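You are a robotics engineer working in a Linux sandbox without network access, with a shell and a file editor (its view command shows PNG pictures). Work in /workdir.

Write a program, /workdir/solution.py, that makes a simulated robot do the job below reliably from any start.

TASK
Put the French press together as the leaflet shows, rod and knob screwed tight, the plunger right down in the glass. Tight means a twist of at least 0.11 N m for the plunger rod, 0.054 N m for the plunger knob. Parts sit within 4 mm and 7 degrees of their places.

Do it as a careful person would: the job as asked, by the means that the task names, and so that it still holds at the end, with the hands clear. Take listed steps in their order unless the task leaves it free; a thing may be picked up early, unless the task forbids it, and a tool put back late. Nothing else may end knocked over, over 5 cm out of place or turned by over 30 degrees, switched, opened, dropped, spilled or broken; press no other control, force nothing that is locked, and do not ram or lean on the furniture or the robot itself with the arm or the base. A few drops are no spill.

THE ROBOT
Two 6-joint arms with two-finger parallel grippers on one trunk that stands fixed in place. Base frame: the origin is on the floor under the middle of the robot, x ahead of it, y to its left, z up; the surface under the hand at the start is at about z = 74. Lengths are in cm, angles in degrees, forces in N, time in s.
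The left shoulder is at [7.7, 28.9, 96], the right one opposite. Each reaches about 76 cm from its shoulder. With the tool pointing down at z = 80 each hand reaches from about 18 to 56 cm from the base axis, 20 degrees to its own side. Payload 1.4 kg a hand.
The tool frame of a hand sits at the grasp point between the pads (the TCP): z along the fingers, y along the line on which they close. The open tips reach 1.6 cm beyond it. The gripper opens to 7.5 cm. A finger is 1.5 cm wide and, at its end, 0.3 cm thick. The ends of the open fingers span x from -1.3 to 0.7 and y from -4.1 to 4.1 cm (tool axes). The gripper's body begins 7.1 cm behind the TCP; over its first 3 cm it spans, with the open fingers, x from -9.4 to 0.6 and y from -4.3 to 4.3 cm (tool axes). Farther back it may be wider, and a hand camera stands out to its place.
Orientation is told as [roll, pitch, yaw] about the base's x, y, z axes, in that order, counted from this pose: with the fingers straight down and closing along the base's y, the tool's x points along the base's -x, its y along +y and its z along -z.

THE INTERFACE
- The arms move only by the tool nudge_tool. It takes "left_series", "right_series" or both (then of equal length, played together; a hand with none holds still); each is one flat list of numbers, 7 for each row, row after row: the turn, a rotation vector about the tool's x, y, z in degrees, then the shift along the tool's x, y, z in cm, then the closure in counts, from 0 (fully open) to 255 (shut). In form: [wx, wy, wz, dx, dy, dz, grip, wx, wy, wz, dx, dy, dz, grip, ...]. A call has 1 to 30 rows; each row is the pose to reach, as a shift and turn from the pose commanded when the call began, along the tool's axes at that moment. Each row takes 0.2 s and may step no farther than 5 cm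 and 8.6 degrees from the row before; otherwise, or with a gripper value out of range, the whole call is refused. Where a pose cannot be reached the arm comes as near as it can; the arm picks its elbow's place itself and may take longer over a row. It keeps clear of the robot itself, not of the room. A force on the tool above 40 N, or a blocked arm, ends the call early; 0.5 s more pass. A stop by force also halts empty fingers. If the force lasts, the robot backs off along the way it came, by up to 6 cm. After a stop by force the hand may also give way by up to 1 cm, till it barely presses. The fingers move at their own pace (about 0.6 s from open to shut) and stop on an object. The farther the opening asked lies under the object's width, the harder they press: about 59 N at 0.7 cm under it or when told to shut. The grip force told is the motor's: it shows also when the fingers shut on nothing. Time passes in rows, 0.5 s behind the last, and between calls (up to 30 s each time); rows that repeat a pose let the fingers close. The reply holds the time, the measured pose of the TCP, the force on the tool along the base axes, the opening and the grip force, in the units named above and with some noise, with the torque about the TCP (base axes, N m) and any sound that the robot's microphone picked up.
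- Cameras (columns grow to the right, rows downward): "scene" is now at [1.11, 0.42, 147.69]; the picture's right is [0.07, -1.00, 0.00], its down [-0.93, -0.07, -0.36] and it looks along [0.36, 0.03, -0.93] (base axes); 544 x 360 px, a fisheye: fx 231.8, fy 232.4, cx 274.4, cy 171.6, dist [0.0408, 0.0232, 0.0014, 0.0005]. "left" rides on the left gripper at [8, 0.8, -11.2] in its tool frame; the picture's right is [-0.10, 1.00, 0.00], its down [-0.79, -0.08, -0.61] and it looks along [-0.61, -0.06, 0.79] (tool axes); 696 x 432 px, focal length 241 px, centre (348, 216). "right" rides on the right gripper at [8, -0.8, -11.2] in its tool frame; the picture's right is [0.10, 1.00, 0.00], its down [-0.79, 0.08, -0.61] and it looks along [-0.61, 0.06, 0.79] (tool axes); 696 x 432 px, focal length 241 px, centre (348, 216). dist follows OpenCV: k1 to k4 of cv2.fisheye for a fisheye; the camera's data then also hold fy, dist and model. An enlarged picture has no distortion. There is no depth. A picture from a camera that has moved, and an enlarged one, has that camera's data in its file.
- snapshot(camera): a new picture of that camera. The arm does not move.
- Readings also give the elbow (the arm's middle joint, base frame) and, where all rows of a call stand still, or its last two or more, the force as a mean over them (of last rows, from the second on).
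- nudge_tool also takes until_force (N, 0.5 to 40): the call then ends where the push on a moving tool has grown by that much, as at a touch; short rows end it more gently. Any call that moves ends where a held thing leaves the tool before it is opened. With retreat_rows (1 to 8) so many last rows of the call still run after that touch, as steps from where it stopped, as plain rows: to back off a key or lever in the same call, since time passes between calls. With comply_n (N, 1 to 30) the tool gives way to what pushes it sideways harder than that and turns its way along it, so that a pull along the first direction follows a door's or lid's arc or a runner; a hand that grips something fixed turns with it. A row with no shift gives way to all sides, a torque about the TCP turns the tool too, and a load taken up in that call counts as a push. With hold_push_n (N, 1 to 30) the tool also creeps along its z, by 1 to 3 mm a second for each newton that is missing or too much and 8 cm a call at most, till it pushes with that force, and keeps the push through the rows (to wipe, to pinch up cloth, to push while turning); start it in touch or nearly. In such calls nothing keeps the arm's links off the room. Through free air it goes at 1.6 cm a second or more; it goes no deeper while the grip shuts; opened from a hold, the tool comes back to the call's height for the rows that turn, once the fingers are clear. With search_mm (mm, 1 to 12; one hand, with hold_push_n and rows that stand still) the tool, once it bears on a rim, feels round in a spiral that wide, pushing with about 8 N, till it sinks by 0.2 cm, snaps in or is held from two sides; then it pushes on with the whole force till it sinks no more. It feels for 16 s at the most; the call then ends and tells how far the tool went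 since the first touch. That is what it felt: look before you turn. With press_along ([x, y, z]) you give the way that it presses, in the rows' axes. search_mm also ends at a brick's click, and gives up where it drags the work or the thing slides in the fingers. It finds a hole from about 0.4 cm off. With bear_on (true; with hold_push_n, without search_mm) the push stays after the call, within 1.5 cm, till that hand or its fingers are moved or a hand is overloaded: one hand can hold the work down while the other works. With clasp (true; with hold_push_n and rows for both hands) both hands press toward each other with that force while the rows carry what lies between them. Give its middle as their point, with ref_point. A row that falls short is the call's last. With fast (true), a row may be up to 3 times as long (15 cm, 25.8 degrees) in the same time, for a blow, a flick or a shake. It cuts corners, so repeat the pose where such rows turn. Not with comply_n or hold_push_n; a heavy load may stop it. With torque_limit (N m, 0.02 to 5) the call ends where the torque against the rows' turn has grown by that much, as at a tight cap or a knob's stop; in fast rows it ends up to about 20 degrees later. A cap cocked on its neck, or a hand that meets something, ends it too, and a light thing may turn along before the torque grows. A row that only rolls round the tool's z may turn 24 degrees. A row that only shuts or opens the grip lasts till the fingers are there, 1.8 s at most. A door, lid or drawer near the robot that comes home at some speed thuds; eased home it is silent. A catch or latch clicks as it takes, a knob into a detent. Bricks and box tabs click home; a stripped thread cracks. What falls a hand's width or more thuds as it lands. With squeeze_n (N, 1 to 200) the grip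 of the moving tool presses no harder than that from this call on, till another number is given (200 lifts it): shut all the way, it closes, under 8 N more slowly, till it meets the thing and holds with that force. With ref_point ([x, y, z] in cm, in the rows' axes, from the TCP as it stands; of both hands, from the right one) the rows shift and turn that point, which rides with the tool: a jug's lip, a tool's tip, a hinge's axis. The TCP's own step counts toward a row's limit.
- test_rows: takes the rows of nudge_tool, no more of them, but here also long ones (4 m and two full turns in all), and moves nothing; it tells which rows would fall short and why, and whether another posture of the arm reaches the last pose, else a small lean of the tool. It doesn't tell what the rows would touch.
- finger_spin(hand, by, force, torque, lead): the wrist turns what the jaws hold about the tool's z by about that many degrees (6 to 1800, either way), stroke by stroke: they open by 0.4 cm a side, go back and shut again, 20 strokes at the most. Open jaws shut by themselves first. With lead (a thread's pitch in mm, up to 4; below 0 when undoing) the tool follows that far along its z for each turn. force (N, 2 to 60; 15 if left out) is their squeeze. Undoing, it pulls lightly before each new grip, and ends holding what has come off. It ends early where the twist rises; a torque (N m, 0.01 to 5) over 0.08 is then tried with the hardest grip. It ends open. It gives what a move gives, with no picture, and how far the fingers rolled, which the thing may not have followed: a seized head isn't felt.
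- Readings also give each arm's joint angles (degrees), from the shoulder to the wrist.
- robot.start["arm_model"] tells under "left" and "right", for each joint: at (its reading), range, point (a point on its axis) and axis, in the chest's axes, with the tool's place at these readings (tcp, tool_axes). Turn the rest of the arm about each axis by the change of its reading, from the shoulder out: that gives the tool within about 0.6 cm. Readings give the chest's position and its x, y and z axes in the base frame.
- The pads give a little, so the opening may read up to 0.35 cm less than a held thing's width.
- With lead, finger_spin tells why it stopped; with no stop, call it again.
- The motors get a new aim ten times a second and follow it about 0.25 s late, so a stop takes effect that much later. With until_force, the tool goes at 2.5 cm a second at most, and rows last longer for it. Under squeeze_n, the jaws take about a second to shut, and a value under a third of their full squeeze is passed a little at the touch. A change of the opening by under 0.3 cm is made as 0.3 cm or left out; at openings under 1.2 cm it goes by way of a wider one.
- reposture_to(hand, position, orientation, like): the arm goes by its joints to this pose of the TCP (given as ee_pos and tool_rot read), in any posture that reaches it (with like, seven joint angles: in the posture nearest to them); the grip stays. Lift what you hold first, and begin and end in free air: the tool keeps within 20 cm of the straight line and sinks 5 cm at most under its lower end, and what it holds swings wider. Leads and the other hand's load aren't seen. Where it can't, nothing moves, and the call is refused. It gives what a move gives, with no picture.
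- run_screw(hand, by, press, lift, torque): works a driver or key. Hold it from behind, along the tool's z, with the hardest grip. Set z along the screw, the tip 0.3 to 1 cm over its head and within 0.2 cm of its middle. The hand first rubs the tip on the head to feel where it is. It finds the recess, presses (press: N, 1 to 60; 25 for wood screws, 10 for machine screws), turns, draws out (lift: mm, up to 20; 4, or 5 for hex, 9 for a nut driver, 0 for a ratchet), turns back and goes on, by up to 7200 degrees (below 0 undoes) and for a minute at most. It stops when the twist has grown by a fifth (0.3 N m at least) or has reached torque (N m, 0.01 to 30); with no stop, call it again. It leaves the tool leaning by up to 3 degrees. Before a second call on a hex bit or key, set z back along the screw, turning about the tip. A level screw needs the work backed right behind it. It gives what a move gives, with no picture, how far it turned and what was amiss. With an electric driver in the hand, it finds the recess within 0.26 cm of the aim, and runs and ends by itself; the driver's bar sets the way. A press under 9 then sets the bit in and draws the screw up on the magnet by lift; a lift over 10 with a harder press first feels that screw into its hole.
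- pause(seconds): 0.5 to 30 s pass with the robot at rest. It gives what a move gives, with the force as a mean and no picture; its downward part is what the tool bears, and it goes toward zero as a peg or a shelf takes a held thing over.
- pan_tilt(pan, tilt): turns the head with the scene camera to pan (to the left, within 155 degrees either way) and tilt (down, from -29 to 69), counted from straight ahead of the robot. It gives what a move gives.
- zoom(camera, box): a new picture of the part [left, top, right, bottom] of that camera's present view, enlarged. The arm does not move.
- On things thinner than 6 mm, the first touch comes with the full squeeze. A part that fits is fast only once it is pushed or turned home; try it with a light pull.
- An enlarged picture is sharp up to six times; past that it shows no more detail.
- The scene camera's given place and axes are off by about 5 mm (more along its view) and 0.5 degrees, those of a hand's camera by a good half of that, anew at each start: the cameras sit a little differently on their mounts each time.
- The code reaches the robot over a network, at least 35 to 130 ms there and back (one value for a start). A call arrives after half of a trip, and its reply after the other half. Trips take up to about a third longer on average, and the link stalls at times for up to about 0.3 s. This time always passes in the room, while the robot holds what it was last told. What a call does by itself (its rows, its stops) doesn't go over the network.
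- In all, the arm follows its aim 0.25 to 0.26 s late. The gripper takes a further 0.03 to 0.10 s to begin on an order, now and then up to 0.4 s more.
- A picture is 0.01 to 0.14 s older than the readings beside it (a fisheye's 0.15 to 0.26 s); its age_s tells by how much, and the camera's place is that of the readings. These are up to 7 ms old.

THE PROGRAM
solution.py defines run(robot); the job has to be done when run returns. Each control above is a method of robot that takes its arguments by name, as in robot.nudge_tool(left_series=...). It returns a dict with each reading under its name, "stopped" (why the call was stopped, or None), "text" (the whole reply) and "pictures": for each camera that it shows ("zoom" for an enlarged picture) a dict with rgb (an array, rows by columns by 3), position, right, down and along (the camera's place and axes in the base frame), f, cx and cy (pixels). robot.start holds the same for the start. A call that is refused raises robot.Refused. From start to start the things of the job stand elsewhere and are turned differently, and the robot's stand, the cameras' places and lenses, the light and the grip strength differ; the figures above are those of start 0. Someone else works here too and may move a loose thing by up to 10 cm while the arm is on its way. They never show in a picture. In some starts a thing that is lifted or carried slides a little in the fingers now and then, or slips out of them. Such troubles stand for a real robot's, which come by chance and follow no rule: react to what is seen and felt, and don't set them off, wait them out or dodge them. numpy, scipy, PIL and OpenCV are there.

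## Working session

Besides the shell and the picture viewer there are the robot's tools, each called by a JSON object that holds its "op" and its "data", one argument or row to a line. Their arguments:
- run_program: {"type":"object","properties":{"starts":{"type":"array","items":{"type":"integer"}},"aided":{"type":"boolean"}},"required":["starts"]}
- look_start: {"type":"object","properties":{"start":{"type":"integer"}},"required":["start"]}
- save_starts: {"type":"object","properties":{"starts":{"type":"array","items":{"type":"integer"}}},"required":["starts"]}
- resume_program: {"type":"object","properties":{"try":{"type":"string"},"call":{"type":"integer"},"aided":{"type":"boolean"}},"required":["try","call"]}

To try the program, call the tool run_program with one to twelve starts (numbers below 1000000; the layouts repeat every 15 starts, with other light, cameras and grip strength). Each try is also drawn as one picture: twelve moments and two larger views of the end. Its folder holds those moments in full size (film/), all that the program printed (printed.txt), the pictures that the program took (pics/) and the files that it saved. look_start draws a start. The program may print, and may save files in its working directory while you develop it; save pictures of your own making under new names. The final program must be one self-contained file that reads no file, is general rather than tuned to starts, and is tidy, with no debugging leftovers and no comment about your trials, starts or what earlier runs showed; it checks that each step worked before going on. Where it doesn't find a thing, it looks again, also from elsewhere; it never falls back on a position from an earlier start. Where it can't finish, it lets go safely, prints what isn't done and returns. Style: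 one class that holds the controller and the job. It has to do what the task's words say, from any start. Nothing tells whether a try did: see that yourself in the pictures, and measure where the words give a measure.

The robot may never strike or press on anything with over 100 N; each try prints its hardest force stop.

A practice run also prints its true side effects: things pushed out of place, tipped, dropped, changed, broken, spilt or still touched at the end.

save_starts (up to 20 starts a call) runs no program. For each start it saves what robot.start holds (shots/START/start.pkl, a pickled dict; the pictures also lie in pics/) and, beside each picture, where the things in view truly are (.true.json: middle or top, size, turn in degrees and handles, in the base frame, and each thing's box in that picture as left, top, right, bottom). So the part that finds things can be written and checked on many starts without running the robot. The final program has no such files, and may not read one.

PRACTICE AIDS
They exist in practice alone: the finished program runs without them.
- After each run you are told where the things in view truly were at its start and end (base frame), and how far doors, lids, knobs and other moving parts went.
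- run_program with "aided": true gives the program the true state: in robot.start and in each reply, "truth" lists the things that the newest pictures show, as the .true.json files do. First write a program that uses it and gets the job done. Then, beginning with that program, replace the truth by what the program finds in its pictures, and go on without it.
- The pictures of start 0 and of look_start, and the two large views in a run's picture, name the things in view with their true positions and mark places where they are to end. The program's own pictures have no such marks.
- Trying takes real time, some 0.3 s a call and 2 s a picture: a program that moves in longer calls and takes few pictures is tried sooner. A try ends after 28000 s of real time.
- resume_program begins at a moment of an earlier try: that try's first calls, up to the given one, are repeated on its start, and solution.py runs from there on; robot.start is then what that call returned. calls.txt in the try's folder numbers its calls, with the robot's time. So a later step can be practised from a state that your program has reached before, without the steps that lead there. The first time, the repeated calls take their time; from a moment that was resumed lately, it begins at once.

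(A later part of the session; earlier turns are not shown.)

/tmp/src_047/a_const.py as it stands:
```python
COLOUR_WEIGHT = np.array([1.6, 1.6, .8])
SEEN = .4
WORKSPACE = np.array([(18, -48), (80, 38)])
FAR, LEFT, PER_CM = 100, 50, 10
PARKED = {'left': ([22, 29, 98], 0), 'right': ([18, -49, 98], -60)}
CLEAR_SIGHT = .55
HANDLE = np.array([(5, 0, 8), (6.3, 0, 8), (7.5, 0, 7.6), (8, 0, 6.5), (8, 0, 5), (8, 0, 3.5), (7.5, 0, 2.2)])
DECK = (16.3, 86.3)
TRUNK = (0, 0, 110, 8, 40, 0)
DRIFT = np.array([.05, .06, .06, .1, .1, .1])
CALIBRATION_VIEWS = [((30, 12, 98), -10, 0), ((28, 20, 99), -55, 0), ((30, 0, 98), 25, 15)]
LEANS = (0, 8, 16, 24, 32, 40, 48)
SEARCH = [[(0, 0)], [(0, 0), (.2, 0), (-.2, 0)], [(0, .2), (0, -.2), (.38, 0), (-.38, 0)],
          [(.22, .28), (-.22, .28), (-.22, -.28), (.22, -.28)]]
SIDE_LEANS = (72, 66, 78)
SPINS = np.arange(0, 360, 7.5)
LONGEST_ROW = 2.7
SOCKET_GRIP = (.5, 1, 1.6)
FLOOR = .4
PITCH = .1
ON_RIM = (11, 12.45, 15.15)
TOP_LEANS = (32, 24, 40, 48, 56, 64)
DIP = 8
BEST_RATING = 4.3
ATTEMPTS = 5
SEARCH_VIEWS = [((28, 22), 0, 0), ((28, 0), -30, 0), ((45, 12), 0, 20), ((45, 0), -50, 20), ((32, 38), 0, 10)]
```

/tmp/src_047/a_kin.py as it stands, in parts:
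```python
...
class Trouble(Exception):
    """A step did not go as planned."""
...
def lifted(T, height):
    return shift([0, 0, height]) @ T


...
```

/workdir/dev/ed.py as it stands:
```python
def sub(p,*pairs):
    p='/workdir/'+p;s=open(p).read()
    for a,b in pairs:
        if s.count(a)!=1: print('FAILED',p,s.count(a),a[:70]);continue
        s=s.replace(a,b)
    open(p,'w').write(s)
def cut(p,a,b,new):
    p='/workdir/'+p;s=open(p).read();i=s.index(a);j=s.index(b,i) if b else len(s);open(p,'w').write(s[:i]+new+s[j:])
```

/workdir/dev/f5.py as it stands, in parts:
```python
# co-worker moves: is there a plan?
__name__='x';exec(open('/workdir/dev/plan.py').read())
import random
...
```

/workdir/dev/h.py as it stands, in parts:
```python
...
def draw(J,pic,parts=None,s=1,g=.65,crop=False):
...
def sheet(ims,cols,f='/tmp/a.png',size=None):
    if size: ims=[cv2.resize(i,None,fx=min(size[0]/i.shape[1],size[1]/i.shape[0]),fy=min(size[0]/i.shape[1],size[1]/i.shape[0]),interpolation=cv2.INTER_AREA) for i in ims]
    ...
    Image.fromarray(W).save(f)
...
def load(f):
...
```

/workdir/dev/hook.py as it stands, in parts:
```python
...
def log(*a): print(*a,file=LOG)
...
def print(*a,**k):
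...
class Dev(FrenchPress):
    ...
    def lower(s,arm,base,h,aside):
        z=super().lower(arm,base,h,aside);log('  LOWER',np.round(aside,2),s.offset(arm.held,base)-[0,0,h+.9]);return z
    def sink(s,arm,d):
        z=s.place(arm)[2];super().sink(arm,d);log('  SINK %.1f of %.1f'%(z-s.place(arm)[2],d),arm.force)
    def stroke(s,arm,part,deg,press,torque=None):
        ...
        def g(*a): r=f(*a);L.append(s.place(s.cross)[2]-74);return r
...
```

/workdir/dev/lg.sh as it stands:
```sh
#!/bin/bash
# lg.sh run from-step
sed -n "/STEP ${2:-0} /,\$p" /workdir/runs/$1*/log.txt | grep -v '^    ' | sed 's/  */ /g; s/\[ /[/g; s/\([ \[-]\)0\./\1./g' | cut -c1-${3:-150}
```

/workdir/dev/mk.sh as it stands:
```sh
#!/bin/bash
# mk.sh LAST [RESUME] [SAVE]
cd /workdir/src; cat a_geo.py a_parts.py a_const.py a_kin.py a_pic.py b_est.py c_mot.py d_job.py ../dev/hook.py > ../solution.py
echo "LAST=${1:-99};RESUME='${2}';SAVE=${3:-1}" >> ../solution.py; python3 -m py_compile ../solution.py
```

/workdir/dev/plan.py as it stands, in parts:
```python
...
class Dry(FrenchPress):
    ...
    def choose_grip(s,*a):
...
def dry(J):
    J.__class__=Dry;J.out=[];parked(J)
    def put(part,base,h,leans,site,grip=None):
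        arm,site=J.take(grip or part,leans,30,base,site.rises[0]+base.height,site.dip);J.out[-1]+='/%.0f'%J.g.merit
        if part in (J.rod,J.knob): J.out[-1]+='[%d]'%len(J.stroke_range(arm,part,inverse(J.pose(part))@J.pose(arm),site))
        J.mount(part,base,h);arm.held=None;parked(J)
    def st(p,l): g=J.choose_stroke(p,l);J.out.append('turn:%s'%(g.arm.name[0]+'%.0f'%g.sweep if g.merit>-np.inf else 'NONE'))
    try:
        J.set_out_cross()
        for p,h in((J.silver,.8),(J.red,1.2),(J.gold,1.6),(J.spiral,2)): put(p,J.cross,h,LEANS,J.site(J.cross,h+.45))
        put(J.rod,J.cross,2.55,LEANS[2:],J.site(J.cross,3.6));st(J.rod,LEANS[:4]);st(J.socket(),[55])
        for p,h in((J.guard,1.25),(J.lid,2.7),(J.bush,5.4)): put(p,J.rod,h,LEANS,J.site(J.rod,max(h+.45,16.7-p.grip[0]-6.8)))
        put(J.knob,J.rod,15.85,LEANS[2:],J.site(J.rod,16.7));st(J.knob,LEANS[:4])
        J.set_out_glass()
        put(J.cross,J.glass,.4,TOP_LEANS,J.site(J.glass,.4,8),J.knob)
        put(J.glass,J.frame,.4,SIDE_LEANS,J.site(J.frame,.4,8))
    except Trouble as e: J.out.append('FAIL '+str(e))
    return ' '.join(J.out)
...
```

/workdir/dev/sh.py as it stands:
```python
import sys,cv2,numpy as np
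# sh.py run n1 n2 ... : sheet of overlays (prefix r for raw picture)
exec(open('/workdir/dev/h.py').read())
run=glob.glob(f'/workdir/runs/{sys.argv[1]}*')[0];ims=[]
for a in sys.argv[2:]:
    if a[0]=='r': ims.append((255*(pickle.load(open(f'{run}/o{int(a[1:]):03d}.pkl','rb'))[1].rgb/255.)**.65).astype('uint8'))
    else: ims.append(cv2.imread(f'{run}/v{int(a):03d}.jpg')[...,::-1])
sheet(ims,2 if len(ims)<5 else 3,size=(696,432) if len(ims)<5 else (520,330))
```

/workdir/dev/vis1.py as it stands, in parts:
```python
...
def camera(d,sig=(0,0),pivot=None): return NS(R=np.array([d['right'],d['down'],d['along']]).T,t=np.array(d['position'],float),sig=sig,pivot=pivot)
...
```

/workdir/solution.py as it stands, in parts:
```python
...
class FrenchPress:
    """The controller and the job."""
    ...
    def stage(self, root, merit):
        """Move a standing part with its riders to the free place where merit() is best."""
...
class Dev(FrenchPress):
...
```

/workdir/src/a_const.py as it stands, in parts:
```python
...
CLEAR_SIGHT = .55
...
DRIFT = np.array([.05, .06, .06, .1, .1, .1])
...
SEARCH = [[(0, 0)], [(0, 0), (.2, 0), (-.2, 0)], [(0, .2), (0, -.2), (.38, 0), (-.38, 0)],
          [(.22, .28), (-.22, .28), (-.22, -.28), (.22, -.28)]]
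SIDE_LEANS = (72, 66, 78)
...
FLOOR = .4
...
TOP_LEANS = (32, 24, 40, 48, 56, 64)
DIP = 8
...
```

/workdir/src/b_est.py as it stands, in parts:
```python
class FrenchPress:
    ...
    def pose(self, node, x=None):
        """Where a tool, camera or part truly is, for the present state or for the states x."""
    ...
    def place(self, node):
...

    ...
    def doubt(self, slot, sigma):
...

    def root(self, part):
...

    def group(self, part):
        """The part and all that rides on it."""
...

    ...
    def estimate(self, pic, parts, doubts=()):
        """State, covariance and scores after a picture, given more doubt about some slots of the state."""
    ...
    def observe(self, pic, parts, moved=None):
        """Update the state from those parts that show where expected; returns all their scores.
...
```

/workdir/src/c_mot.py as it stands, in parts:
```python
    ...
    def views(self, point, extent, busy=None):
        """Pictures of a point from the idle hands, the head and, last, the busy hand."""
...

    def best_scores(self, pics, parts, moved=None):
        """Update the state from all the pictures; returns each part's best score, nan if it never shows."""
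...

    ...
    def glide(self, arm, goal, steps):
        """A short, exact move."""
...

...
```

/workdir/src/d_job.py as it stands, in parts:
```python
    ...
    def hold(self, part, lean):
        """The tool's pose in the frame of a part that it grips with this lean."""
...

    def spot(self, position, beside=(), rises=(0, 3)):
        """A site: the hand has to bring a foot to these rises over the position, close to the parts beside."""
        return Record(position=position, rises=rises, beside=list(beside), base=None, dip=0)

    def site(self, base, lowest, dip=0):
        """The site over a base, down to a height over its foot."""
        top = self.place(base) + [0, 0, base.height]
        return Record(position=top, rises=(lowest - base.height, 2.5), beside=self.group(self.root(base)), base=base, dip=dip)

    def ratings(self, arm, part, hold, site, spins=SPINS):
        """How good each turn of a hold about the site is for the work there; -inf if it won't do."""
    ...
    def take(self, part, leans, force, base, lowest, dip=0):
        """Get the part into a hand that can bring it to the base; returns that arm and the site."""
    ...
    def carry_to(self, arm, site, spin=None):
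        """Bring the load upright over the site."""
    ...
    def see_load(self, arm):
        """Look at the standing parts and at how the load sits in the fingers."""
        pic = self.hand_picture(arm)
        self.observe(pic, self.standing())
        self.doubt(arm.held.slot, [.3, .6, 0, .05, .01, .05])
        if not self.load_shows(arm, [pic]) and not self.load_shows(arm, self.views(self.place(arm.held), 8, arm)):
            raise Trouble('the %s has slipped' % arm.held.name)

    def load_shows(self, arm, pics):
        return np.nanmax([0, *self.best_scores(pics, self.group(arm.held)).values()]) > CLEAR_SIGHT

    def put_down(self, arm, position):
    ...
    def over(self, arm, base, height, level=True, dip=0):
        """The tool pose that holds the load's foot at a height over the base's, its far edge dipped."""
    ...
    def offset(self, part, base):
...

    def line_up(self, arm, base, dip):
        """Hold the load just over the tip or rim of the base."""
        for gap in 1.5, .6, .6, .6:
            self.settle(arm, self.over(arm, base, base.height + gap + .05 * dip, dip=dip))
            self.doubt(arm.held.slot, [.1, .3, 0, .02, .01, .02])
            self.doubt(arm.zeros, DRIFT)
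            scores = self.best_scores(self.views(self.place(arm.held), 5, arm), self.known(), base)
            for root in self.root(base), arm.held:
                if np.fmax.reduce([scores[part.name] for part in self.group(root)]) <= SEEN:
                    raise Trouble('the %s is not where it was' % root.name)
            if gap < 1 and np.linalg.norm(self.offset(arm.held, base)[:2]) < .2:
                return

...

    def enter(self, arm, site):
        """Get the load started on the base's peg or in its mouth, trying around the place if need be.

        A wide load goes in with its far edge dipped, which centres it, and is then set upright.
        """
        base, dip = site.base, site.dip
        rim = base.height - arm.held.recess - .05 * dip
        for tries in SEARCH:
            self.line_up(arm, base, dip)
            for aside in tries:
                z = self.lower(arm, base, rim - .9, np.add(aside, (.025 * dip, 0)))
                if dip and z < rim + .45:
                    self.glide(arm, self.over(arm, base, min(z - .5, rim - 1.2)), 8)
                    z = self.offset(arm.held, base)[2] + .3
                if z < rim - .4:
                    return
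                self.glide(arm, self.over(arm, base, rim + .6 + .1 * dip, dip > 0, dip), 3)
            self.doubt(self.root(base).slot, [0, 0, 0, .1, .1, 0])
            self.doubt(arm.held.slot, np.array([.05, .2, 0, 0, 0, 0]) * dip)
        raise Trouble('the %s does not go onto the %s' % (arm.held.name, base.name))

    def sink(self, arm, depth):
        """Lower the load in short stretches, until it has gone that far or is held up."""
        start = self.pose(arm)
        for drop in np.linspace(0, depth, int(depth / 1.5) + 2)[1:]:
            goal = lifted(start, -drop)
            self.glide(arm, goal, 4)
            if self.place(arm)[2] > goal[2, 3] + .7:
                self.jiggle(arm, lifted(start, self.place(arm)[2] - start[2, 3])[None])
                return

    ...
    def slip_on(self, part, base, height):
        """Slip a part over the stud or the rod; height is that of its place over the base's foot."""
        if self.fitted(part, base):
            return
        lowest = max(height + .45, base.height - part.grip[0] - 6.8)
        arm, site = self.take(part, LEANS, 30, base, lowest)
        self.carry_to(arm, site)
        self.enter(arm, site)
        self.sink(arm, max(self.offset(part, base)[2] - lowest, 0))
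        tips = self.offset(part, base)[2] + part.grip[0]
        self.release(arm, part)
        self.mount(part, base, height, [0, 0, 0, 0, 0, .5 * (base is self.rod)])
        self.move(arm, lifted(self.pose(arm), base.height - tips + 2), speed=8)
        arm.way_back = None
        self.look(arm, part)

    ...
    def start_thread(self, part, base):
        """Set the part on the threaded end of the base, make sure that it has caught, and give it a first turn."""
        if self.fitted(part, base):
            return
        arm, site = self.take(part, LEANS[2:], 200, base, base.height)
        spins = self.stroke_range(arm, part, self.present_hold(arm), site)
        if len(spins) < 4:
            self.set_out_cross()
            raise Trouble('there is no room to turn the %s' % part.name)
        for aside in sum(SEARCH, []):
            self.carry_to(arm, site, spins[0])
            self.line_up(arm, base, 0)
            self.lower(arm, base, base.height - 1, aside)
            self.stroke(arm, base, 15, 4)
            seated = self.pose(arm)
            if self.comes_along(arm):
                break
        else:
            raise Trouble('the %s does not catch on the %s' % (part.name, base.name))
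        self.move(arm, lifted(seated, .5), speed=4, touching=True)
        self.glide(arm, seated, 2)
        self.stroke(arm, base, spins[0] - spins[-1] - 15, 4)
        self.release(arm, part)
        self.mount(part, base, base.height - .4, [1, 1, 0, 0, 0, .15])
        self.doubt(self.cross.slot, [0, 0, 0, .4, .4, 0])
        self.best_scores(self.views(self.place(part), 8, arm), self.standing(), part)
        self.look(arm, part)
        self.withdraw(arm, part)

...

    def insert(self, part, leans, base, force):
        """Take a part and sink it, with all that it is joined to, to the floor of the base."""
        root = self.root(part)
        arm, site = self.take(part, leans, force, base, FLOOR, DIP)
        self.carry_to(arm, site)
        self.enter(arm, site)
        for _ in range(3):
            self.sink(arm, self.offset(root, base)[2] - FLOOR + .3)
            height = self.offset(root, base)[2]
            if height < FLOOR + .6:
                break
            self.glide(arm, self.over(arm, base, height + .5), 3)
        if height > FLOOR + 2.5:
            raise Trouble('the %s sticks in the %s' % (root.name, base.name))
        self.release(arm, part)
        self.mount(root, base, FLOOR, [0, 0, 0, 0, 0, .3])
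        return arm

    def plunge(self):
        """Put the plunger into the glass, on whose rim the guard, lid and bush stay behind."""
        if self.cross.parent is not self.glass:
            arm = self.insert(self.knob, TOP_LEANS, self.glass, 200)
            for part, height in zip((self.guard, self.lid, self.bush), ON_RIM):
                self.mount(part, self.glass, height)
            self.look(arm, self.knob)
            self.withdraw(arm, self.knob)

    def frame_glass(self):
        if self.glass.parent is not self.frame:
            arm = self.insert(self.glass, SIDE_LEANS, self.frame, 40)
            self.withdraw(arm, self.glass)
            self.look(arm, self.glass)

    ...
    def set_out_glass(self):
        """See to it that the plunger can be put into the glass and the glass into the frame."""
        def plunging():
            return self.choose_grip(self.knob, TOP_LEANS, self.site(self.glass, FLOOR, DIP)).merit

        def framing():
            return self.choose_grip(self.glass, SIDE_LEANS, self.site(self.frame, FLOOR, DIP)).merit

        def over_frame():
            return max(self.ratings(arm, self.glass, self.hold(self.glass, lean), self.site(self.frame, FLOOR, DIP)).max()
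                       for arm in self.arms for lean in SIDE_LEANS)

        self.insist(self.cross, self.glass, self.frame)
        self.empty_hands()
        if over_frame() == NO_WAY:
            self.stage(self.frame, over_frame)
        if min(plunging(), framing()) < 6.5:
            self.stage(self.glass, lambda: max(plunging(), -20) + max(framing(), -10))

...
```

```bash
cd /workdir; cat > dev/g1.py <<'E'
exec(open('/workdir/dev/h.py').read())
ims=[]
for run,k in (('048_start10',242),('047_start12',None)):
    if k is None:
        L=open(f'runs/{run}/log.txt').read().split('STEP 15')[1].split('LOWER')[0].splitlines();k=int(L[-4].split()[0][1:]);print(*L[-4:-1],sep='\n')
    for j in (k,k+1):
        J,pic,parts=load(f'runs/{run}/o{j:03d}.pkl');K=load(f'runs/{run}/o{k+2:03d}.pkl')[0]
        for p in J.parts.values(): p.wall=0
        J.observe(pic,parts,J.glass)
        print(run,j,J.offset(J.cross,J.glass),J.place(J.glass),np.sqrt(np.diag(J.P)[J.glass.slot]))
        im=draw(J,pic,[J.cross,J.glass],s=3 if j==k else 4,crop=True);ims.append(im)
sheet(ims,4,size=(450,900))
E
python3 dev/g1.py; grep -h "truly" /dev/null; python3 - <<'E'
import json,glob
t=json.load(open(glob.glob('/workdir/shots/10/pics/*scene.true.json')[0]))['things']
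print([x for x in t if x['name'] in('glass beaker','cross plate')])
E
```

```text
048_start10 242 [ 0.24  0.07 13.45] [ 49.35 -40.49  74.02] [0.   0.   0.   0.22 0.18 0.01]
048_start10 243 [ 0.14 -0.06 13.53] [ 49.35 -40.49  74.02] [0.   0.   0.   0.22 0.18 0.01]
  o233 c750 l f962 fra78 | 0.5 0.15 load [ 0. -0. -0.] E[-0.49  0.19  0.43]
  o234 c750 s f1257 cro78 sil76 red83 gol75 spi75 rod69 gua66 lid62 bus83 gla69 fra71 | 0.3 0.19 load [ 0.16 -0.15 -0.02] E[-0.33  0.05  0.41]
  o235 c750 r f501 rod78 kno68 | 0.0 0.02 load [-0.  0.  0.] E[-0.33  0.05  0.41]
047_start12 233 [-0.03  0.06 13.24] [ 53.63 -26.64  74.02] [0.   0.   0.   0.2  0.2  0.01]
[{'name': 'glass beaker', 'centre': [49.9, -40.1, 80.1], 'size': [6.6, 6.6, 12.2], 'yaw': -23.0, 'tilt': 0, 'foot_top_z': [74.0, 86.2], 'box': [242, 154, 261, 186]}, {'name': 'cross plate', 'centre': [51.4, -27.3, 75.8], 'size': [5.8, 5.8, 3.6], 'yaw': -152.0, 'tilt': 0, 'foot_top_z': [74.0, 77.6], 'box': [219, 188, 233, 201]}]Traceback (most recent call last):
  File "/workdir/dev/g1.py", line 11, in <module>
    im=draw(J,pic,[J.cross,J.glass],s=3 if j==k else 4,crop=True);ims.append(im)
  File "<string>", line 23, in draw
    return umr_minimum(a, axis, None, out, keepdims, initial, where)
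ValueError: zero-size array to reduction operation minimum which has no identity
```

View /tmp/a.png

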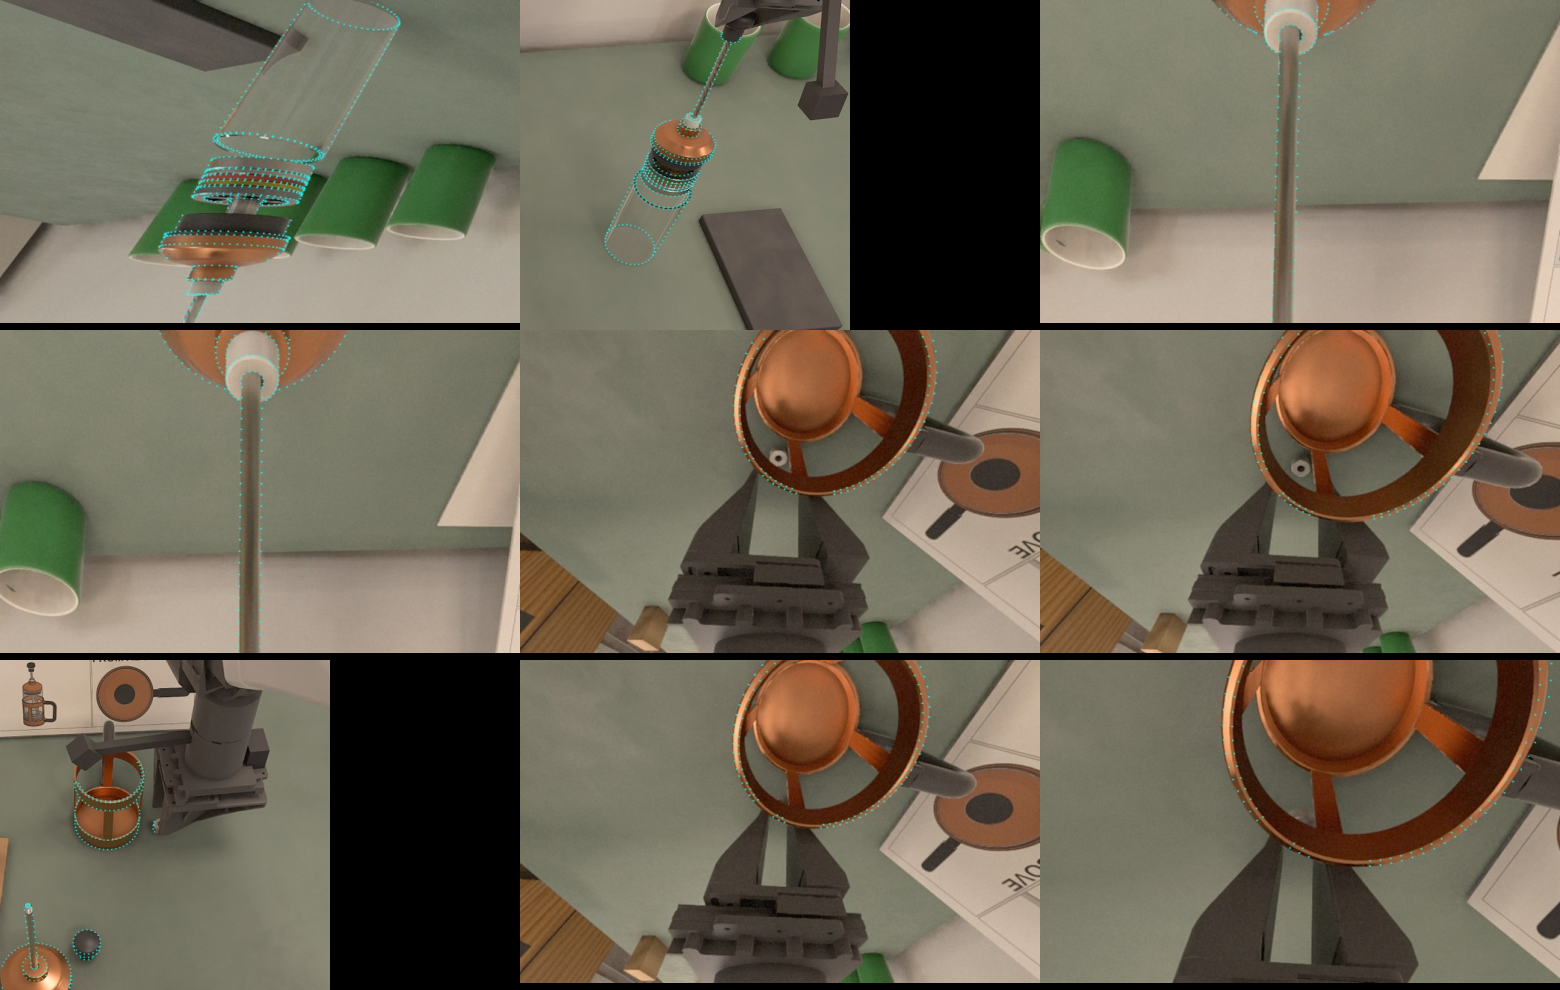

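```bash
cd /workdir; cat > dev/g1.py <<'E'
exec(open('/workdir/dev/h.py').read())
ims=[]
for j in (242,243):
    J,pic,parts=load(f'runs/048_start10/o{j:03d}.pkl')
    J.observe(pic,parts,J.glass)
    print(j,J.offset(J.cross,J.glass),J.place(J.glass))
    im=draw(J,pic,[J.cross,J.glass],s=3 if j==242 else 5,crop=True);ims.append(im)
    # free fit
    for d in (0,):
        J.doubt(J.glass.slot,[0,0,0,.3,.3,0]);J.doubt(J.cross.slot,[.5,.5,0,.2,.2,.2]);J.doubt(pic.camera.slot,[.3,.3,.1,0,0,0])
        e=J.estimate(pic,parts);J.x=e.x;print(' free',J.offset(J.cross,J.glass),J.place(J.glass),e.scores)
sheet(ims,2,size=(800,900))
E
python3 dev/g1.py
```

```text
242 [ 0.24  0.07 13.45] [ 49.35 -40.49  74.02]
 free [ 0.24 -0.05 13.28] [ 49.25 -40.24  74.02] [0.74 0.75 0.75 0.81 0.75 0.71 0.74 0.57 0.73  nan 0.6   nan]
243 [ 0.14 -0.06 13.53] [ 49.35 -40.49  74.02]
 free [ 0.2  -0.07 13.48] [ 49.21 -40.42  74.02] [0.81 0.81 0.81 0.8  0.76 0.77 0.68 0.66 0.82 0.87 0.66  nan]
```

View /tmp/a.png

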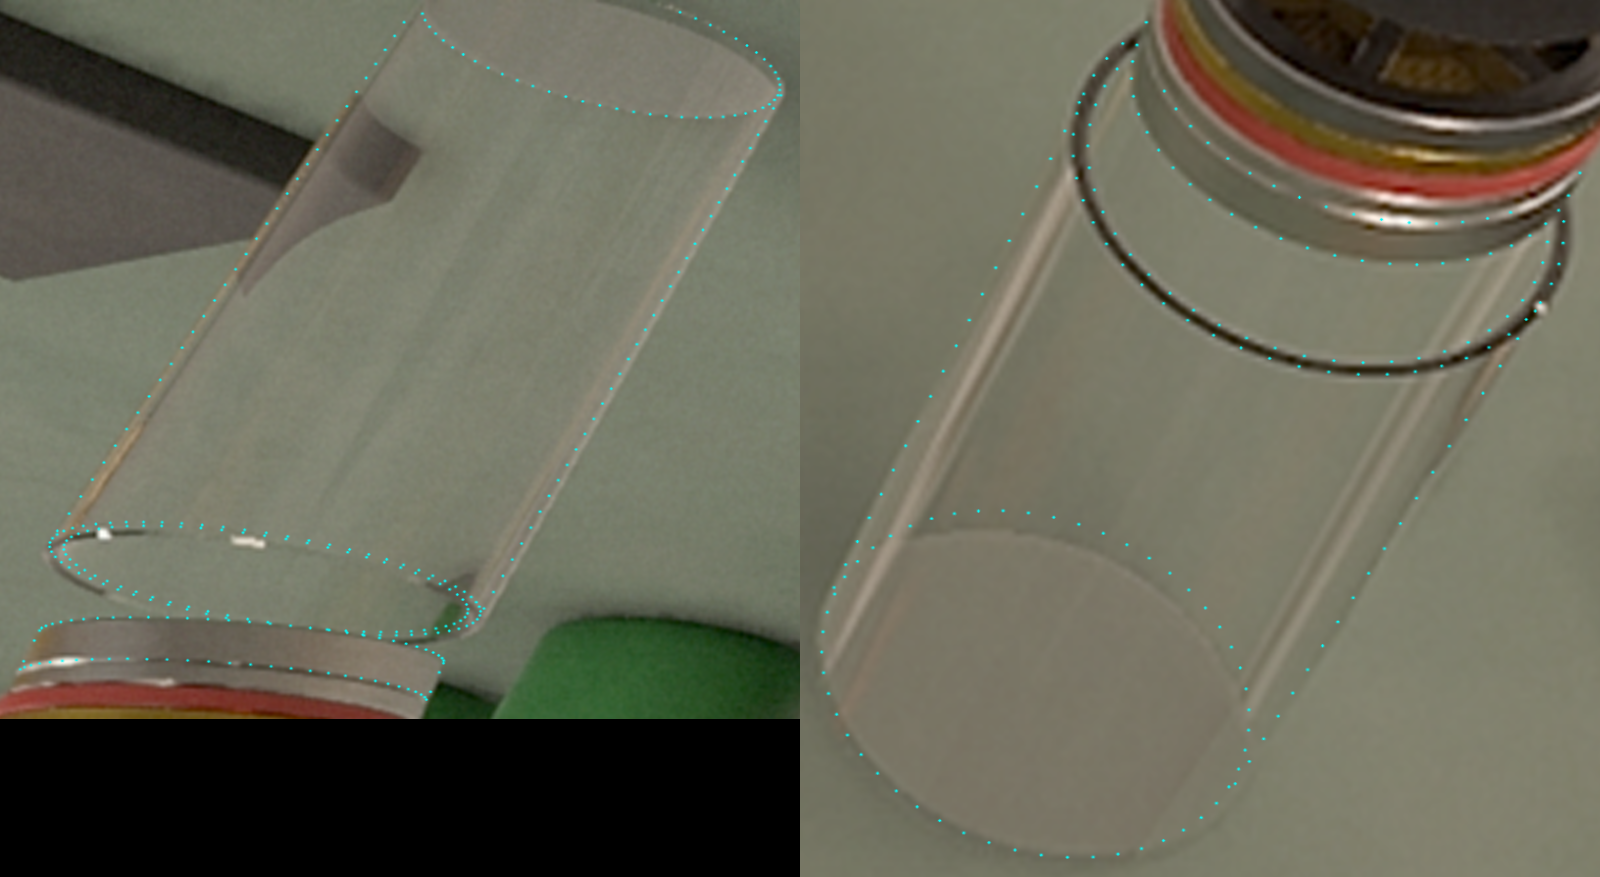

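```bash
cd /workdir; python3 - <<'E'
exec(open('/workdir/dev/ed.py').read())
cut('src/d_job.py',"    def enter(self, arm, site):","    def sink(self",'''    def enter(self, arm, base):
        """Get the load started on the base's peg, trying around the place if need be."""
        tip = base.height - arm.held.recess
        for tries in SEARCH:
            self.line_up(arm, base)
            for aside in tries:
                if self.lower(arm, base, tip - .9, aside) < tip - .4:
                    return
                self.glide(arm, self.over(arm, base, tip + .6, False), 3)
            self.doubt(self.root(base).slot, [0, 0, 0, .1, .1, 0])
        raise Trouble('the %s does not go onto the %s' % (arm.held.name, base.name))

    def dip_in(self, arm, base, dip, short):
        """Get the load started in the base's mouth: far edge first, aimed short of the middle, then upright.

        Where it meets the rim, the wrist gives way forward, and that centres it.
        """
        rim = base.height
        for more in (0, .15, .3, 0, .3):
            self.line_up(arm, base, dip)
            height = self.lower(arm, base, rim - 1.1, (short + more, 0))
            if height < rim - .05:
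                self.glide(arm, self.over(arm, base, rim - 1.8), dip)
                if self.offset(arm.held, base)[2] < rim - 1:
                    return
            self.glide(arm, lifted(self.pose(arm), rim + 1.2 - self.offset(arm.held, base)[2]), 4)
            self.doubt(base.slot, [0, 0, 0, .3, .3, 0])
            self.doubt(arm.held.slot, [.4, 1.6, 0, 0, 0, 0])
        raise Trouble('the %s does not go into the %s' % (arm.held.name, base.name))

''')
sub('src/d_job.py',("def line_up(self, arm, base, dip):","def line_up(self, arm, base, dip=0):"),
("            self.doubt(arm.zeros, DRIFT)\n            scores","            self.doubt(self.root(base).slot, [0, 0, 0, .01 * dip, .01 * dip, 0])\n            self.doubt(arm.zeros, DRIFT)\n            scores"),
("self.line_up(arm, base, 0)","self.line_up(arm, base)"),
("""        self.carry_to(arm, site)
        self.enter(arm, site)
        self.sink(""","""        self.carry_to(arm, site)
        self.enter(arm, base)
        self.sink("""),
("def insert(self, part, leans, base, force):","def insert(self, part, leans, force, base, dip, short):"),
("""        arm, site = self.take(part, leans, force, base, FLOOR, DIP)
        self.carry_to(arm, site)
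        self.enter(arm, site)
""","""        arm, site = self.take(part, leans, force, base, FLOOR, dip)
        self.carry_to(arm, site)
        self.dip_in(arm, base, dip, short)
"""),
("self.insert(self.knob, TOP_LEANS, self.glass, 200)","self.insert(self.knob, TOP_LEANS, 200, self.glass, PLUNGER_DIP, .5)"),
("self.insert(self.glass, SIDE_LEANS, self.frame, 40)","self.insert(self.glass, SIDE_LEANS, 40, self.frame, GLASS_DIP, .2)"),
("self.site(self.glass, FLOOR, DIP)","self.site(self.glass, FLOOR, PLUNGER_DIP)"),
("""            return self.choose_grip(self.glass, SIDE_LEANS, self.site(self.frame, FLOOR, DIP)).merit
""","""            return self.choose_grip(self.glass, SIDE_LEANS, self.site(self.frame, FLOOR, GLASS_DIP)).merit
"""),
("""            return max(self.ratings(arm, self.glass, self.hold(self.glass, lean), self.site(self.frame, FLOOR, DIP)).max()
""","""            site = self.site(self.frame, FLOOR, GLASS_DIP)
            return max(self.ratings(arm, self.glass, self.hold(self.glass, lean), site).max()
"""),
("if min(plunging(), framing()) < 6.5:","if plunging() < 7.3 or framing() < 6.5:"),
("beside=list(beside), base=None, dip=0)","beside=list(beside), dip=dip)"),
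("def spot(self, position, beside=(), rises=(0, 3)):","def spot(self, position, beside=(), rises=(0, 3), dip=0):"),
("        return Record(position=top, rises=(lowest - base.height, 2.5), beside=self.group(self.root(base)), base=base, dip=dip)",
 "        return self.spot(top, self.group(self.root(base)), (lowest - base.height, 2.5), dip)"),
("""        if not self.load_shows(arm, [pic]) and not self.load_shows(arm, self.views(self.place(arm.held), 8, arm)):
            raise Trouble('the %s has slipped' % arm.held.name)

    def load_shows(self, arm, pics):
        return np.nanmax([0, *self.best_scores(pics, self.group(arm.held)).values()]) > CLEAR_SIGHT
""","""        if not self.load_score(arm, [pic]) > CLEAR_SIGHT:
            if self.load_score(arm, self.views(self.place(arm.held), 8, arm)) <= CLEAR_SIGHT:
                raise Trouble('the %s has slipped' % arm.held.name)

    def load_score(self, arm, pics):
        return np.fmax.reduce(list(self.best_scores(pics, self.group(arm.held)).values()))
"""))
sub('src/a_const.py',("DIP = 8\n","PLUNGER_DIP, GLASS_DIP = 13, 8\n"))
sub('dev/plan.py',("J.site(J.glass,.4,8)","J.site(J.glass,.4,PLUNGER_DIP)"),("'/%.0f'%J.g.merit","'/%.1f'%J.g.merit"))
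sub('dev/hook.py',("s.offset(arm.held,base)-[0,0,h+.9]);return z","s.offset(arm.held,base)-[0,0,h+.9]);return z\n    def dip_in(s,arm,base,*a):\n        super().dip_in(arm,base,*a);log('  IN',s.offset(arm.held,base)-[0,0,base.height])"))
E
(python3 dev/plan.py runs/042_start[123]/s01.pkl runs/045_start[4567]/s01.pkl > /tmp/f3a.txt 2>&1 &) ; python3 dev/plan.py runs/045_start[89]/s01.pkl runs/047*/s01.pkl | sed 's/cro:.*turn:/ /'; sleep 8; sed 's/cro:.*turn:/ /' /tmp/f3a.txt
```

```text
045_start8  l150 kno:r40/8.0 bea:r66/6.7 5s
045_start9  r180 bea:r40 ->(33,-23) kno:r40/8.0 bea:l72/8.6 9s
047_start10  r188 bea:r0 ->(35,-18) kno:r40/8.0 bea:l72/8.6 9s
047_start11  r150 kno:r48/7.5 bea:r72/8.4 3s
047_start12  l202 bea:r0 ->(34,-36) kno:r40/8.0 bea:l72/8.6 9s
047_start13  r202 bea:r32 ->(31,12) kno:l40/8.0 bea:l72/8.3 10s
047_start14  l188 bea:r24 ->(31,-38) kno:r40/8.0 bea:l72/8.6 10s
```

```bash
cd /workdir; sed 's/cro:.*turn:/ /' /tmp/f3a.txt; dev/mk.sh 99 /workdir/runs/048_start10/s14.pkl; cat >> solution.py <<'E'
def _sog(s,old=FrenchPress.set_out_glass):
    if not getattr(s,'did',0):
        s.did=1;p=s.place(s.frame);s.stage(s.frame,lambda:2*float(np.linalg.norm(s.place(s.frame)-p)>8)+float(s.place(s.frame)[0]>44))
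        log('frame',s.place(s.frame),s.handle,s.robot.truth['press frame'])
    old(s)
Dev.set_out_glass=_sog
E
```

```text
042_start1  l165 bea:r32 ->(39,-16) kno:r48/7.5 bea:l72/8.6 9s
042_start2  r158 bea:r32 ->(37,15) kno:l40/8.0 bea:r72/8.1 9s
042_start3  r202 bea:r0 ->(35,-18) kno:r40/8.0 bea:r72/8.4 10s
045_start4  l195 bea:r8 ->(38,-15) kno:r48/7.4 bea:r78/7.9 10s
045_start5  l180 bea:r32 ->(35,18) kno:l40/8.0 bea:r72/8.4 9s
045_start6  r158 bea:r48 ->(36,-26) kno:r40/8.0 bea:l72/8.4 9s
045_start7  r158 bea:r40 ->(36,-27) kno:r40/8.0 bea:r72/8.4 9s
```

{"op": "resume_program", "data": {
  "try": "048_start10",
  "call": 727,
  "aided": true
}}

```text
start 10: the program ran to its end; ended at 2643 s after 403 calls; force stops 0; side effects: none; picture: runs/049_start10/film.png
truly, at the start (base frame, cm): press frame middle [55.7, -9.3, 78.4], turned -7.0 degrees; glass beaker middle [49.9, -40.1, 80.1], turned -23.0 degrees; cross plate middle [51.4, -27.3, 75.8], turned -152.0 degrees; silver mesh middle [45.0, 16.2, 76.2], turned -99.0 degrees; red spacer middle [43.6, 7.3, 76.2], turned -99.0 degrees; gold mesh middle [36.1, 17.7, 76.2], turned -99.0 degrees; spiral plate middle [34.7, 8.8, 76.3], turned -99.0 degrees; splash guard middle [40.5, -16.3, 75.2], turned -141.0 degrees; copper lid middle [26.3, -36.9, 75.3], turned 20.0 degrees; guide bush middle [57.6, -20.6, 74.4], turned -33.0 degrees; plunger rod middle [50.7, 10.8, 83.1], turned 171.0 degrees; plunger knob middle [37.7, -5.0, 75.5], turned -50.0 degrees; price sign middle [28.0, -57.0, 77.0], turned -86.0 degrees; drying board middle [42.3, 12.1, 75.3], turned -99.0 degrees; slate middle [44.0, -56.0, 74.7], turned -90.0 degrees
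truly, at the end (base frame, cm): press frame middle [48.6, -18.3, 78.4], turned -79.0 degrees; glass beaker middle [48.1, -16.0, 80.5], turned 81.0 degrees; splash guard middle [48.1, -15.9, 86.6], turned 157.0 degrees; copper lid middle [48.1, -15.9, 88.2], turned 56.0 degrees; guide bush middle [48.1, -15.9, 90.0], turned -77.0 degrees; plunger rod middle [48.2, -16.0, 85.7], turned 112.0 degrees; plunger knob middle [48.2, -16.0, 94.7], turned -38.0 degrees; price sign middle [28.0, -57.0, 77.0], turned -86.0 degrees; slate middle [44.0, -56.0, 74.7], turned -90.0 degrees; drying board middle [42.3, 12.1, 75.3], turned -99.0 degrees
```

```bash
cd /workdir; grep -v '^  o[0-9]' runs/049_start10/log.txt | cut -c1-170 | head -90
```

```text
STEP 14 call 727 t 1713.1
 pick right press frame lean 0 q [ 29.  52.  64.  64.  90. -91.]
  settle [ 0.11 -0.12 -0.34] 1
  width 0.27 29.4
 PUT press frame [ 48. -17.  74.]
frame [ 48.   -16.66  74.  ] 269.6897848610794 {'name': 'press frame', 'centre': [48.6, -18.9, 78.4], 'size': [12.2, 7.3, 8.8], 'yaw': -86.0, 'tilt': 0, 'foot_top_z': [74
 pick right glass beaker lean 0 q [-19.  48.  67.  65.  90.  64.]
  width 6.53 26.6
 PUT glass beaker [ 31. -21.  74.]
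  err gua[-0.39 -0.08 -0.15] lid[-0.29 -0.08  0.05] bus[-0.29 -0.08  0.05] kno[-0.39 -0.08  0.01] [('bus', [82.0, 82.9]), ('kno', [92.4, 95.4])] rel [320.0, 211.0]
STEP 15 call 767 t 1807.0
 pick right plunger knob lean 40 q [ 50.   3. 115.  22.  88.  -2.]
  width 2.5 55.2
  LOWER [0.5 0. ] [-0.22 -0.09 -0.61]
  IN [-0.18 -0.06 -1.83]
  SINK 9.7 of 10.3 [-0.7 -0.4  0.1]
  err kno[-0.32 -0.17  0.03] gua[-0.22 -0.17  0.03] lid[-0.22 -0.17  0.03] bus[-0.22 -0.17  0.03] [('lid', [86.5, 89.2]), ('bus', [89.2, 90.1])] rel [320.0, 211.0]
STEP 16 call 816 t 1918.5
 pick left glass beaker lean 72 q [ 62.  42. 115. -49.  85.  -2.]
  width 6.52 33.3
  LOWER [0.2 0. ] [ 0.52 -0.51  0.87]
  LOWER [0.35 0.  ] [ 0.26 -0.31  0.52]
  settle [ 0.13 -0.01  0.3 ] 4
  LOWER [0.5 0. ] [ 0.2  -0.03  0.  ]
  LOWER [0.2 0. ] [-0.06 -0.01 -0.45]
  IN [ 0.42 -0.38 -1.08]
  SINK 0.1 of 7.6 [ 0.2  0.1 -2.7]
  SINK 0.3 of 7.9 [ 0.  -0.2 -2.3]
  SINK 0.1 of 7.7 [ 0.6  0.3 -4.7]
>> Trouble: the glass beaker sticks in the press frame.
 RECOVER call 937 0
 found [('fra', array([ 48., -17.]))] missing []
  LOWER [0.2 0. ] [ 0.12 -0.14  0.22]
  settle [-0.04  0.11 -0.25] 4
  settle [-0.03  0.06 -0.21] 5
  settle [ 0.02 -0.06  0.29] 4
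  LOWER [0.35 0.  ] [ 0.13 -0.2   0.16]
  settle [-0.06 -0.03 -0.27] 5
  LOWER [0.5 0. ] [-0.18  0.18 -0.19]
  LOWER [0.2 0. ] [ 0.11 -0.12 -0.31]
  IN [ 0.47 -0.32 -1.09]
  SINK 0.0 of 7.6 [-0.5  1.4 -1.7]
  SINK 0.1 of 7.7 [ 0.8  1.1 -3.5]
  SINK 0.1 of 7.7 [ 0.5  0.1 -3.9]
>> Trouble: the glass beaker sticks in the press frame.
 RECOVER call 1047 0
 found [('fra', array([ 48., -17.]))] missing []
  LOWER [0.2 0. ] [-0.05  0.21 -0.85]
  IN [ 0.09 -0.06 -2.04]
  SINK 3.3 of 6.7 [ 0.4  0.5 -3.2]
  SINK 2.2 of 3.5 [-0.4  0.1 -4.2]
  SINK 1.0 of 1.3 [-1.2  0.3 -3.3]
  err kno[ 0.02 -0.97  0.07] gua[ 0.02 -0.97  0.11] lid[ 0.02 -0.97  0.11] bus[ 0.02 -0.97  0.11] [('lid', [86.9, 89.6]), ('bus', [89.6, 90.5])] rel [319.0, 211.0]
STEP 17 call 1094 t 2572.6
  SEATS [ 0.45 -0.03 -0.04 -0.01  0.36]
>> Trouble: the parts of the press are not all home.
 RECOVER call 1117 0
 found [('fra', array([ 48., -16.]))] missing []
  SEATS [0.29 0.   0.01 0.07 0.36]
  err kno[-0.51 -0.78  0.65] gua[-0.41 -0.88  0.36] lid[-0.41 -0.88  0.36] bus[-0.41 -0.88  0.43] [('lid', [86.9, 89.6]), ('bus', [89.6, 90.5])] rel [319.0, 210.0]
```

```bash
cd /workdir; dev/lg.sh 049 16 190 | sed 's/cro.. sil.. red.. gol.. spi.. //' | head -66
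```

```text
STEP 16 call 816 t 1918.5
 pick left glass beaker lean 72 q [62. 42. 115. -49. 85. -2.]
 o264 c821 l f240 rod73 gua82 lid59 kno83 gla67 fra65 | .5 .32
 o265 c824 l f240 rod68 gua78 lid57 gla64 fra65 | .1 .07
 o266 c831 l f240 fra62 | .2 .14 load [-.03 .06 -.14] E[.25 -2.37 .13]
 o267 c831 l f240 gla62 rod68 gua70 lid65 | .0 .00 load [-.01 .12 -.02] E[.25 -2.29 .11]
 width 6.52 33.3
 o268 c833 l f240 | .0 .00 load [. . .] E[.27 -2.31 .15]
 o269 c833 l f240 gla66 rod72 gua78 lid64 | .0 .00 load [-. -.02 . ] E[.28 -2.33 .16]
 o270 c839 r f797 rod70 gla63 fra57 | .5 .20 load [-.47 -.49 -. ] E[-.17 -2.67 .17]
 o271 c839 s f1332 gua83 lid66 kno82 gla73 fra74 | .0 .01 load [-.1 .4 .52] E[-.23 -2.3 .68]
 o272 c839 l f510 rod52 gla69 | .2 .02 load [.01 -. -.02] E[-.21 -2.3 .66]
 o273 c847 r f817 rod66 gla69 fra59 | .0 .05 load [-.05 -.44 -.48] E[-.16 -2.66 .17]
 o274 c847 s f1334 lid77 kno80 gla75 fra74 | .0 .01 load [.07 .57 .39] E[-.19 -2.23 .55]
 o275 c847 l f512 rod52 gla73 fra28 | .2 .04 load [-.03 .01 .05] E[-.23 -2.22 .6 ]
 LOWER [.2 . ] [.52 -.51 .87]
 o276 c856 r f801 rod67 gla69 fra59 | .0 .03 load [-.01 -.6 -.54] E[-.09 -2.69 .18]
 o277 c856 s f1332 lid70 kno80 gla72 fra64 | .0 .01 load [. .6 .37] E[-.18 -2.23 .54]
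 o278 c856 l f510 rod57 gla70 | .0 .02 load [.07 -.49 -.35] E[-.08 -2.6 .2 ]
 o279 c863 r f818 rod65 gla69 fra58 | .0 .03 load [-.03 -.12 .03] E[-.05 -2.69 .11]
 o280 c863 s f1334 lid72 kno80 gla74 fra61 | .0 .01 load [.1 .56 .19] E[-.01 -2.26 .29]
 o281 c863 l f510 rod55 gla73 fra61 | .3 .06 load [.28 .4 -.04] E[.27 -1.87 .25]
 o282 c870 r f818 rod65 gla67 fra60 | .0 .02 load [-.29 -.86 -.15] E[-.01 -2.63 .07]
 o283 c870 s f1334 lid71 kno79 gla69 fra58 | .0 .00 load [.05 .46 .09] E[.04 -2.24 .15]
 o284 c870 l f510 rod57 gla72 fra35 | .2 .04 load [.01 -. -.01] E[.06 -2.25 .13]
 o285 c877 r f818 rod70 gla69 fra59 | .0 .02 load [-.02 -.39 -.08] E[-.06 -2.69 .13]
 o286 c877 s f1334 lid74 kno80 gla74 fra52 | .0 .00 load [.07 .56 .06] E[.02 -2.2 .18]
 o287 c877 l f512 rod57 gla70 fra52 | .6 .12 load [-.05 .16 -.06] E[.02 -2.14 .1 ]
 LOWER [.35 . ] [.26 -.31 .52]
 o288 c884 r f805 rod69 gla67 fra58 | .1 .02 load [-.11 -.8 -.05] E[-.01 -2.66 .13]
 o289 c884 s f1332 lid71 kno81 gla72 fra50 | .0 .00 load [.01 .69 .22] E[-.05 -2.13 .34]
 o290 c884 l f510 rod61 gla69 | .0 .00 load [-.06 .44 .08] E[-.1 -1.91 .39]
 settle [.13 -.01 .3 ] 4
 o291 c891 r f818 rod66 gla69 fra60 | .0 .01 load [-.05 -1.13 -.23] E[-.06 -2.68 .14]
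 o292 c891 s f1334 lid66 kno81 gla72 fra49 | .0 .01 load [.21 .66 -.06] E[.08 -2.2 .07]
 o293 c891 l f510 rod52 gla69 fra49 | .4 .15 load [-.04 .85 .05] E[.1 -1.83 .05]
 o294 c898 r f818 rod69 gla68 fra60 | .0 .02 load [-.24 -1.36 .11] E[.04 -2.62 .07]
 o295 c898 s f1332 lid75 kno79 gla72 fra46 | .0 .00 load [.23 .62 -.14] E[.22 -2.17 -.07]
 o296 c898 l f509 rod64 gla63 fra28 | .2 .03 load [-.03 1.23 .01] E[.1 -1.47 -.11]
 o297 c904 r f818 rod65 gla67 fra60 | .0 .01 load [-.2 -1.88 .13] E[-.03 -2.61 .13]
 o298 c904 s f1334 lid73 kno82 gla70 fra45 | .0 .00 load [.22 .69 -.07] E[.12 -2.09 .06]
 o299 c904 l f507 rod57 gla65 fra32 | .3 .07 load [-.07 1.57 -.13] E[-.02 -1.23 -.13]
 LOWER [.5 . ] [.2 -.03 . ]
 o300 c915 r f805 rod65 gla66 fra59 | .0 .01 load [-.15 -2.03 .2 ] E[-.07 -2.66 .08]
 o301 c915 s f1332 lid71 kno83 gla69 fra40 | .0 .00 load [.24 .68 -.14] E[.13 -2.12 -.06]
 o302 c915 l f509 rod46 gla64 fra23 | .4 .07 load [-.15 1.71 .1 ] E[. -1.31 -.05]
 o303 c919 r f818 rod64 gla63 fra59 | .0 .01 load [-.18 -2.16 .07] E[.11 -2.59 -.01]
 o304 c919 s f1332 lid63 kno81 gla74 fra44 | .0 .00 load [.15 .5 -.19] E[.24 -2.2 -.2 ]
 o305 c919 l f510 rod50 gla69 fra28 | .5 .10 load [-.17 1.83 -.29] E[.06 -1.25 -.54]
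 o306 c926 r f818 rod69 gla64 fra59 | .0 .01 load [.02 -2.35 .62] E[-.05 -2.67 .13]
 o307 c926 s f1332 kno82 gla72 fra42 | .0 .00 load [.25 .59 -.25] E[.2 -2.16 -.12]
 o308 c926 l f507 rod48 gla68 | .5 .10 load [-.35 1.91 -.55] E[-.06 -1.18 -.72]
 LOWER [.2 . ] [-.06 -.01 -.45]
 IN [.42 -.38 -1.08]
 SINK .1 of 7.6 [.2 .1 -2.7]
 SINK .3 of 7.9 [. -.2 -2.3]
 SINK .1 of 7.7 [.6 .3 -4.7]
>> Trouble: the glass beaker sticks in the press frame.
 RECOVER call 937 0
 o309 c948 s f748 fra44 | .0 .00 load [. . .] E[-1.51 .97 -.1 ]
 found [('fra', array([48., -17.]))] missing []
 o310 c951 l f240 | .0 .00 load [. . .] E[.58 -1.89 -.94]
 o311 c951 l f240 gla60 rod73 gua77 lid49 | .0 .00 load [-. -.06 .03] E[.55 -1.89 -.92]
 o312 c959 r f799 rod66 gla55 fra60 | .1 .02 load [.08 -2.18 .73] E[-.09 -2.61 .13]
 o313 c959 s f1335 kno86 gla64 fra75 | .1 .02 load [.08 .3 .28] E[-.07 -2.42 .41]
 o314 c959 l f509 rod58 gla68 | .7 .14 load [-.38 1.56 -.45] E[-.32 -1.68 -.07]
```

```bash
cd /workdir; python3 dev/sh.py 049 273 274 275 297 298 299
```

```text
(no output)
```

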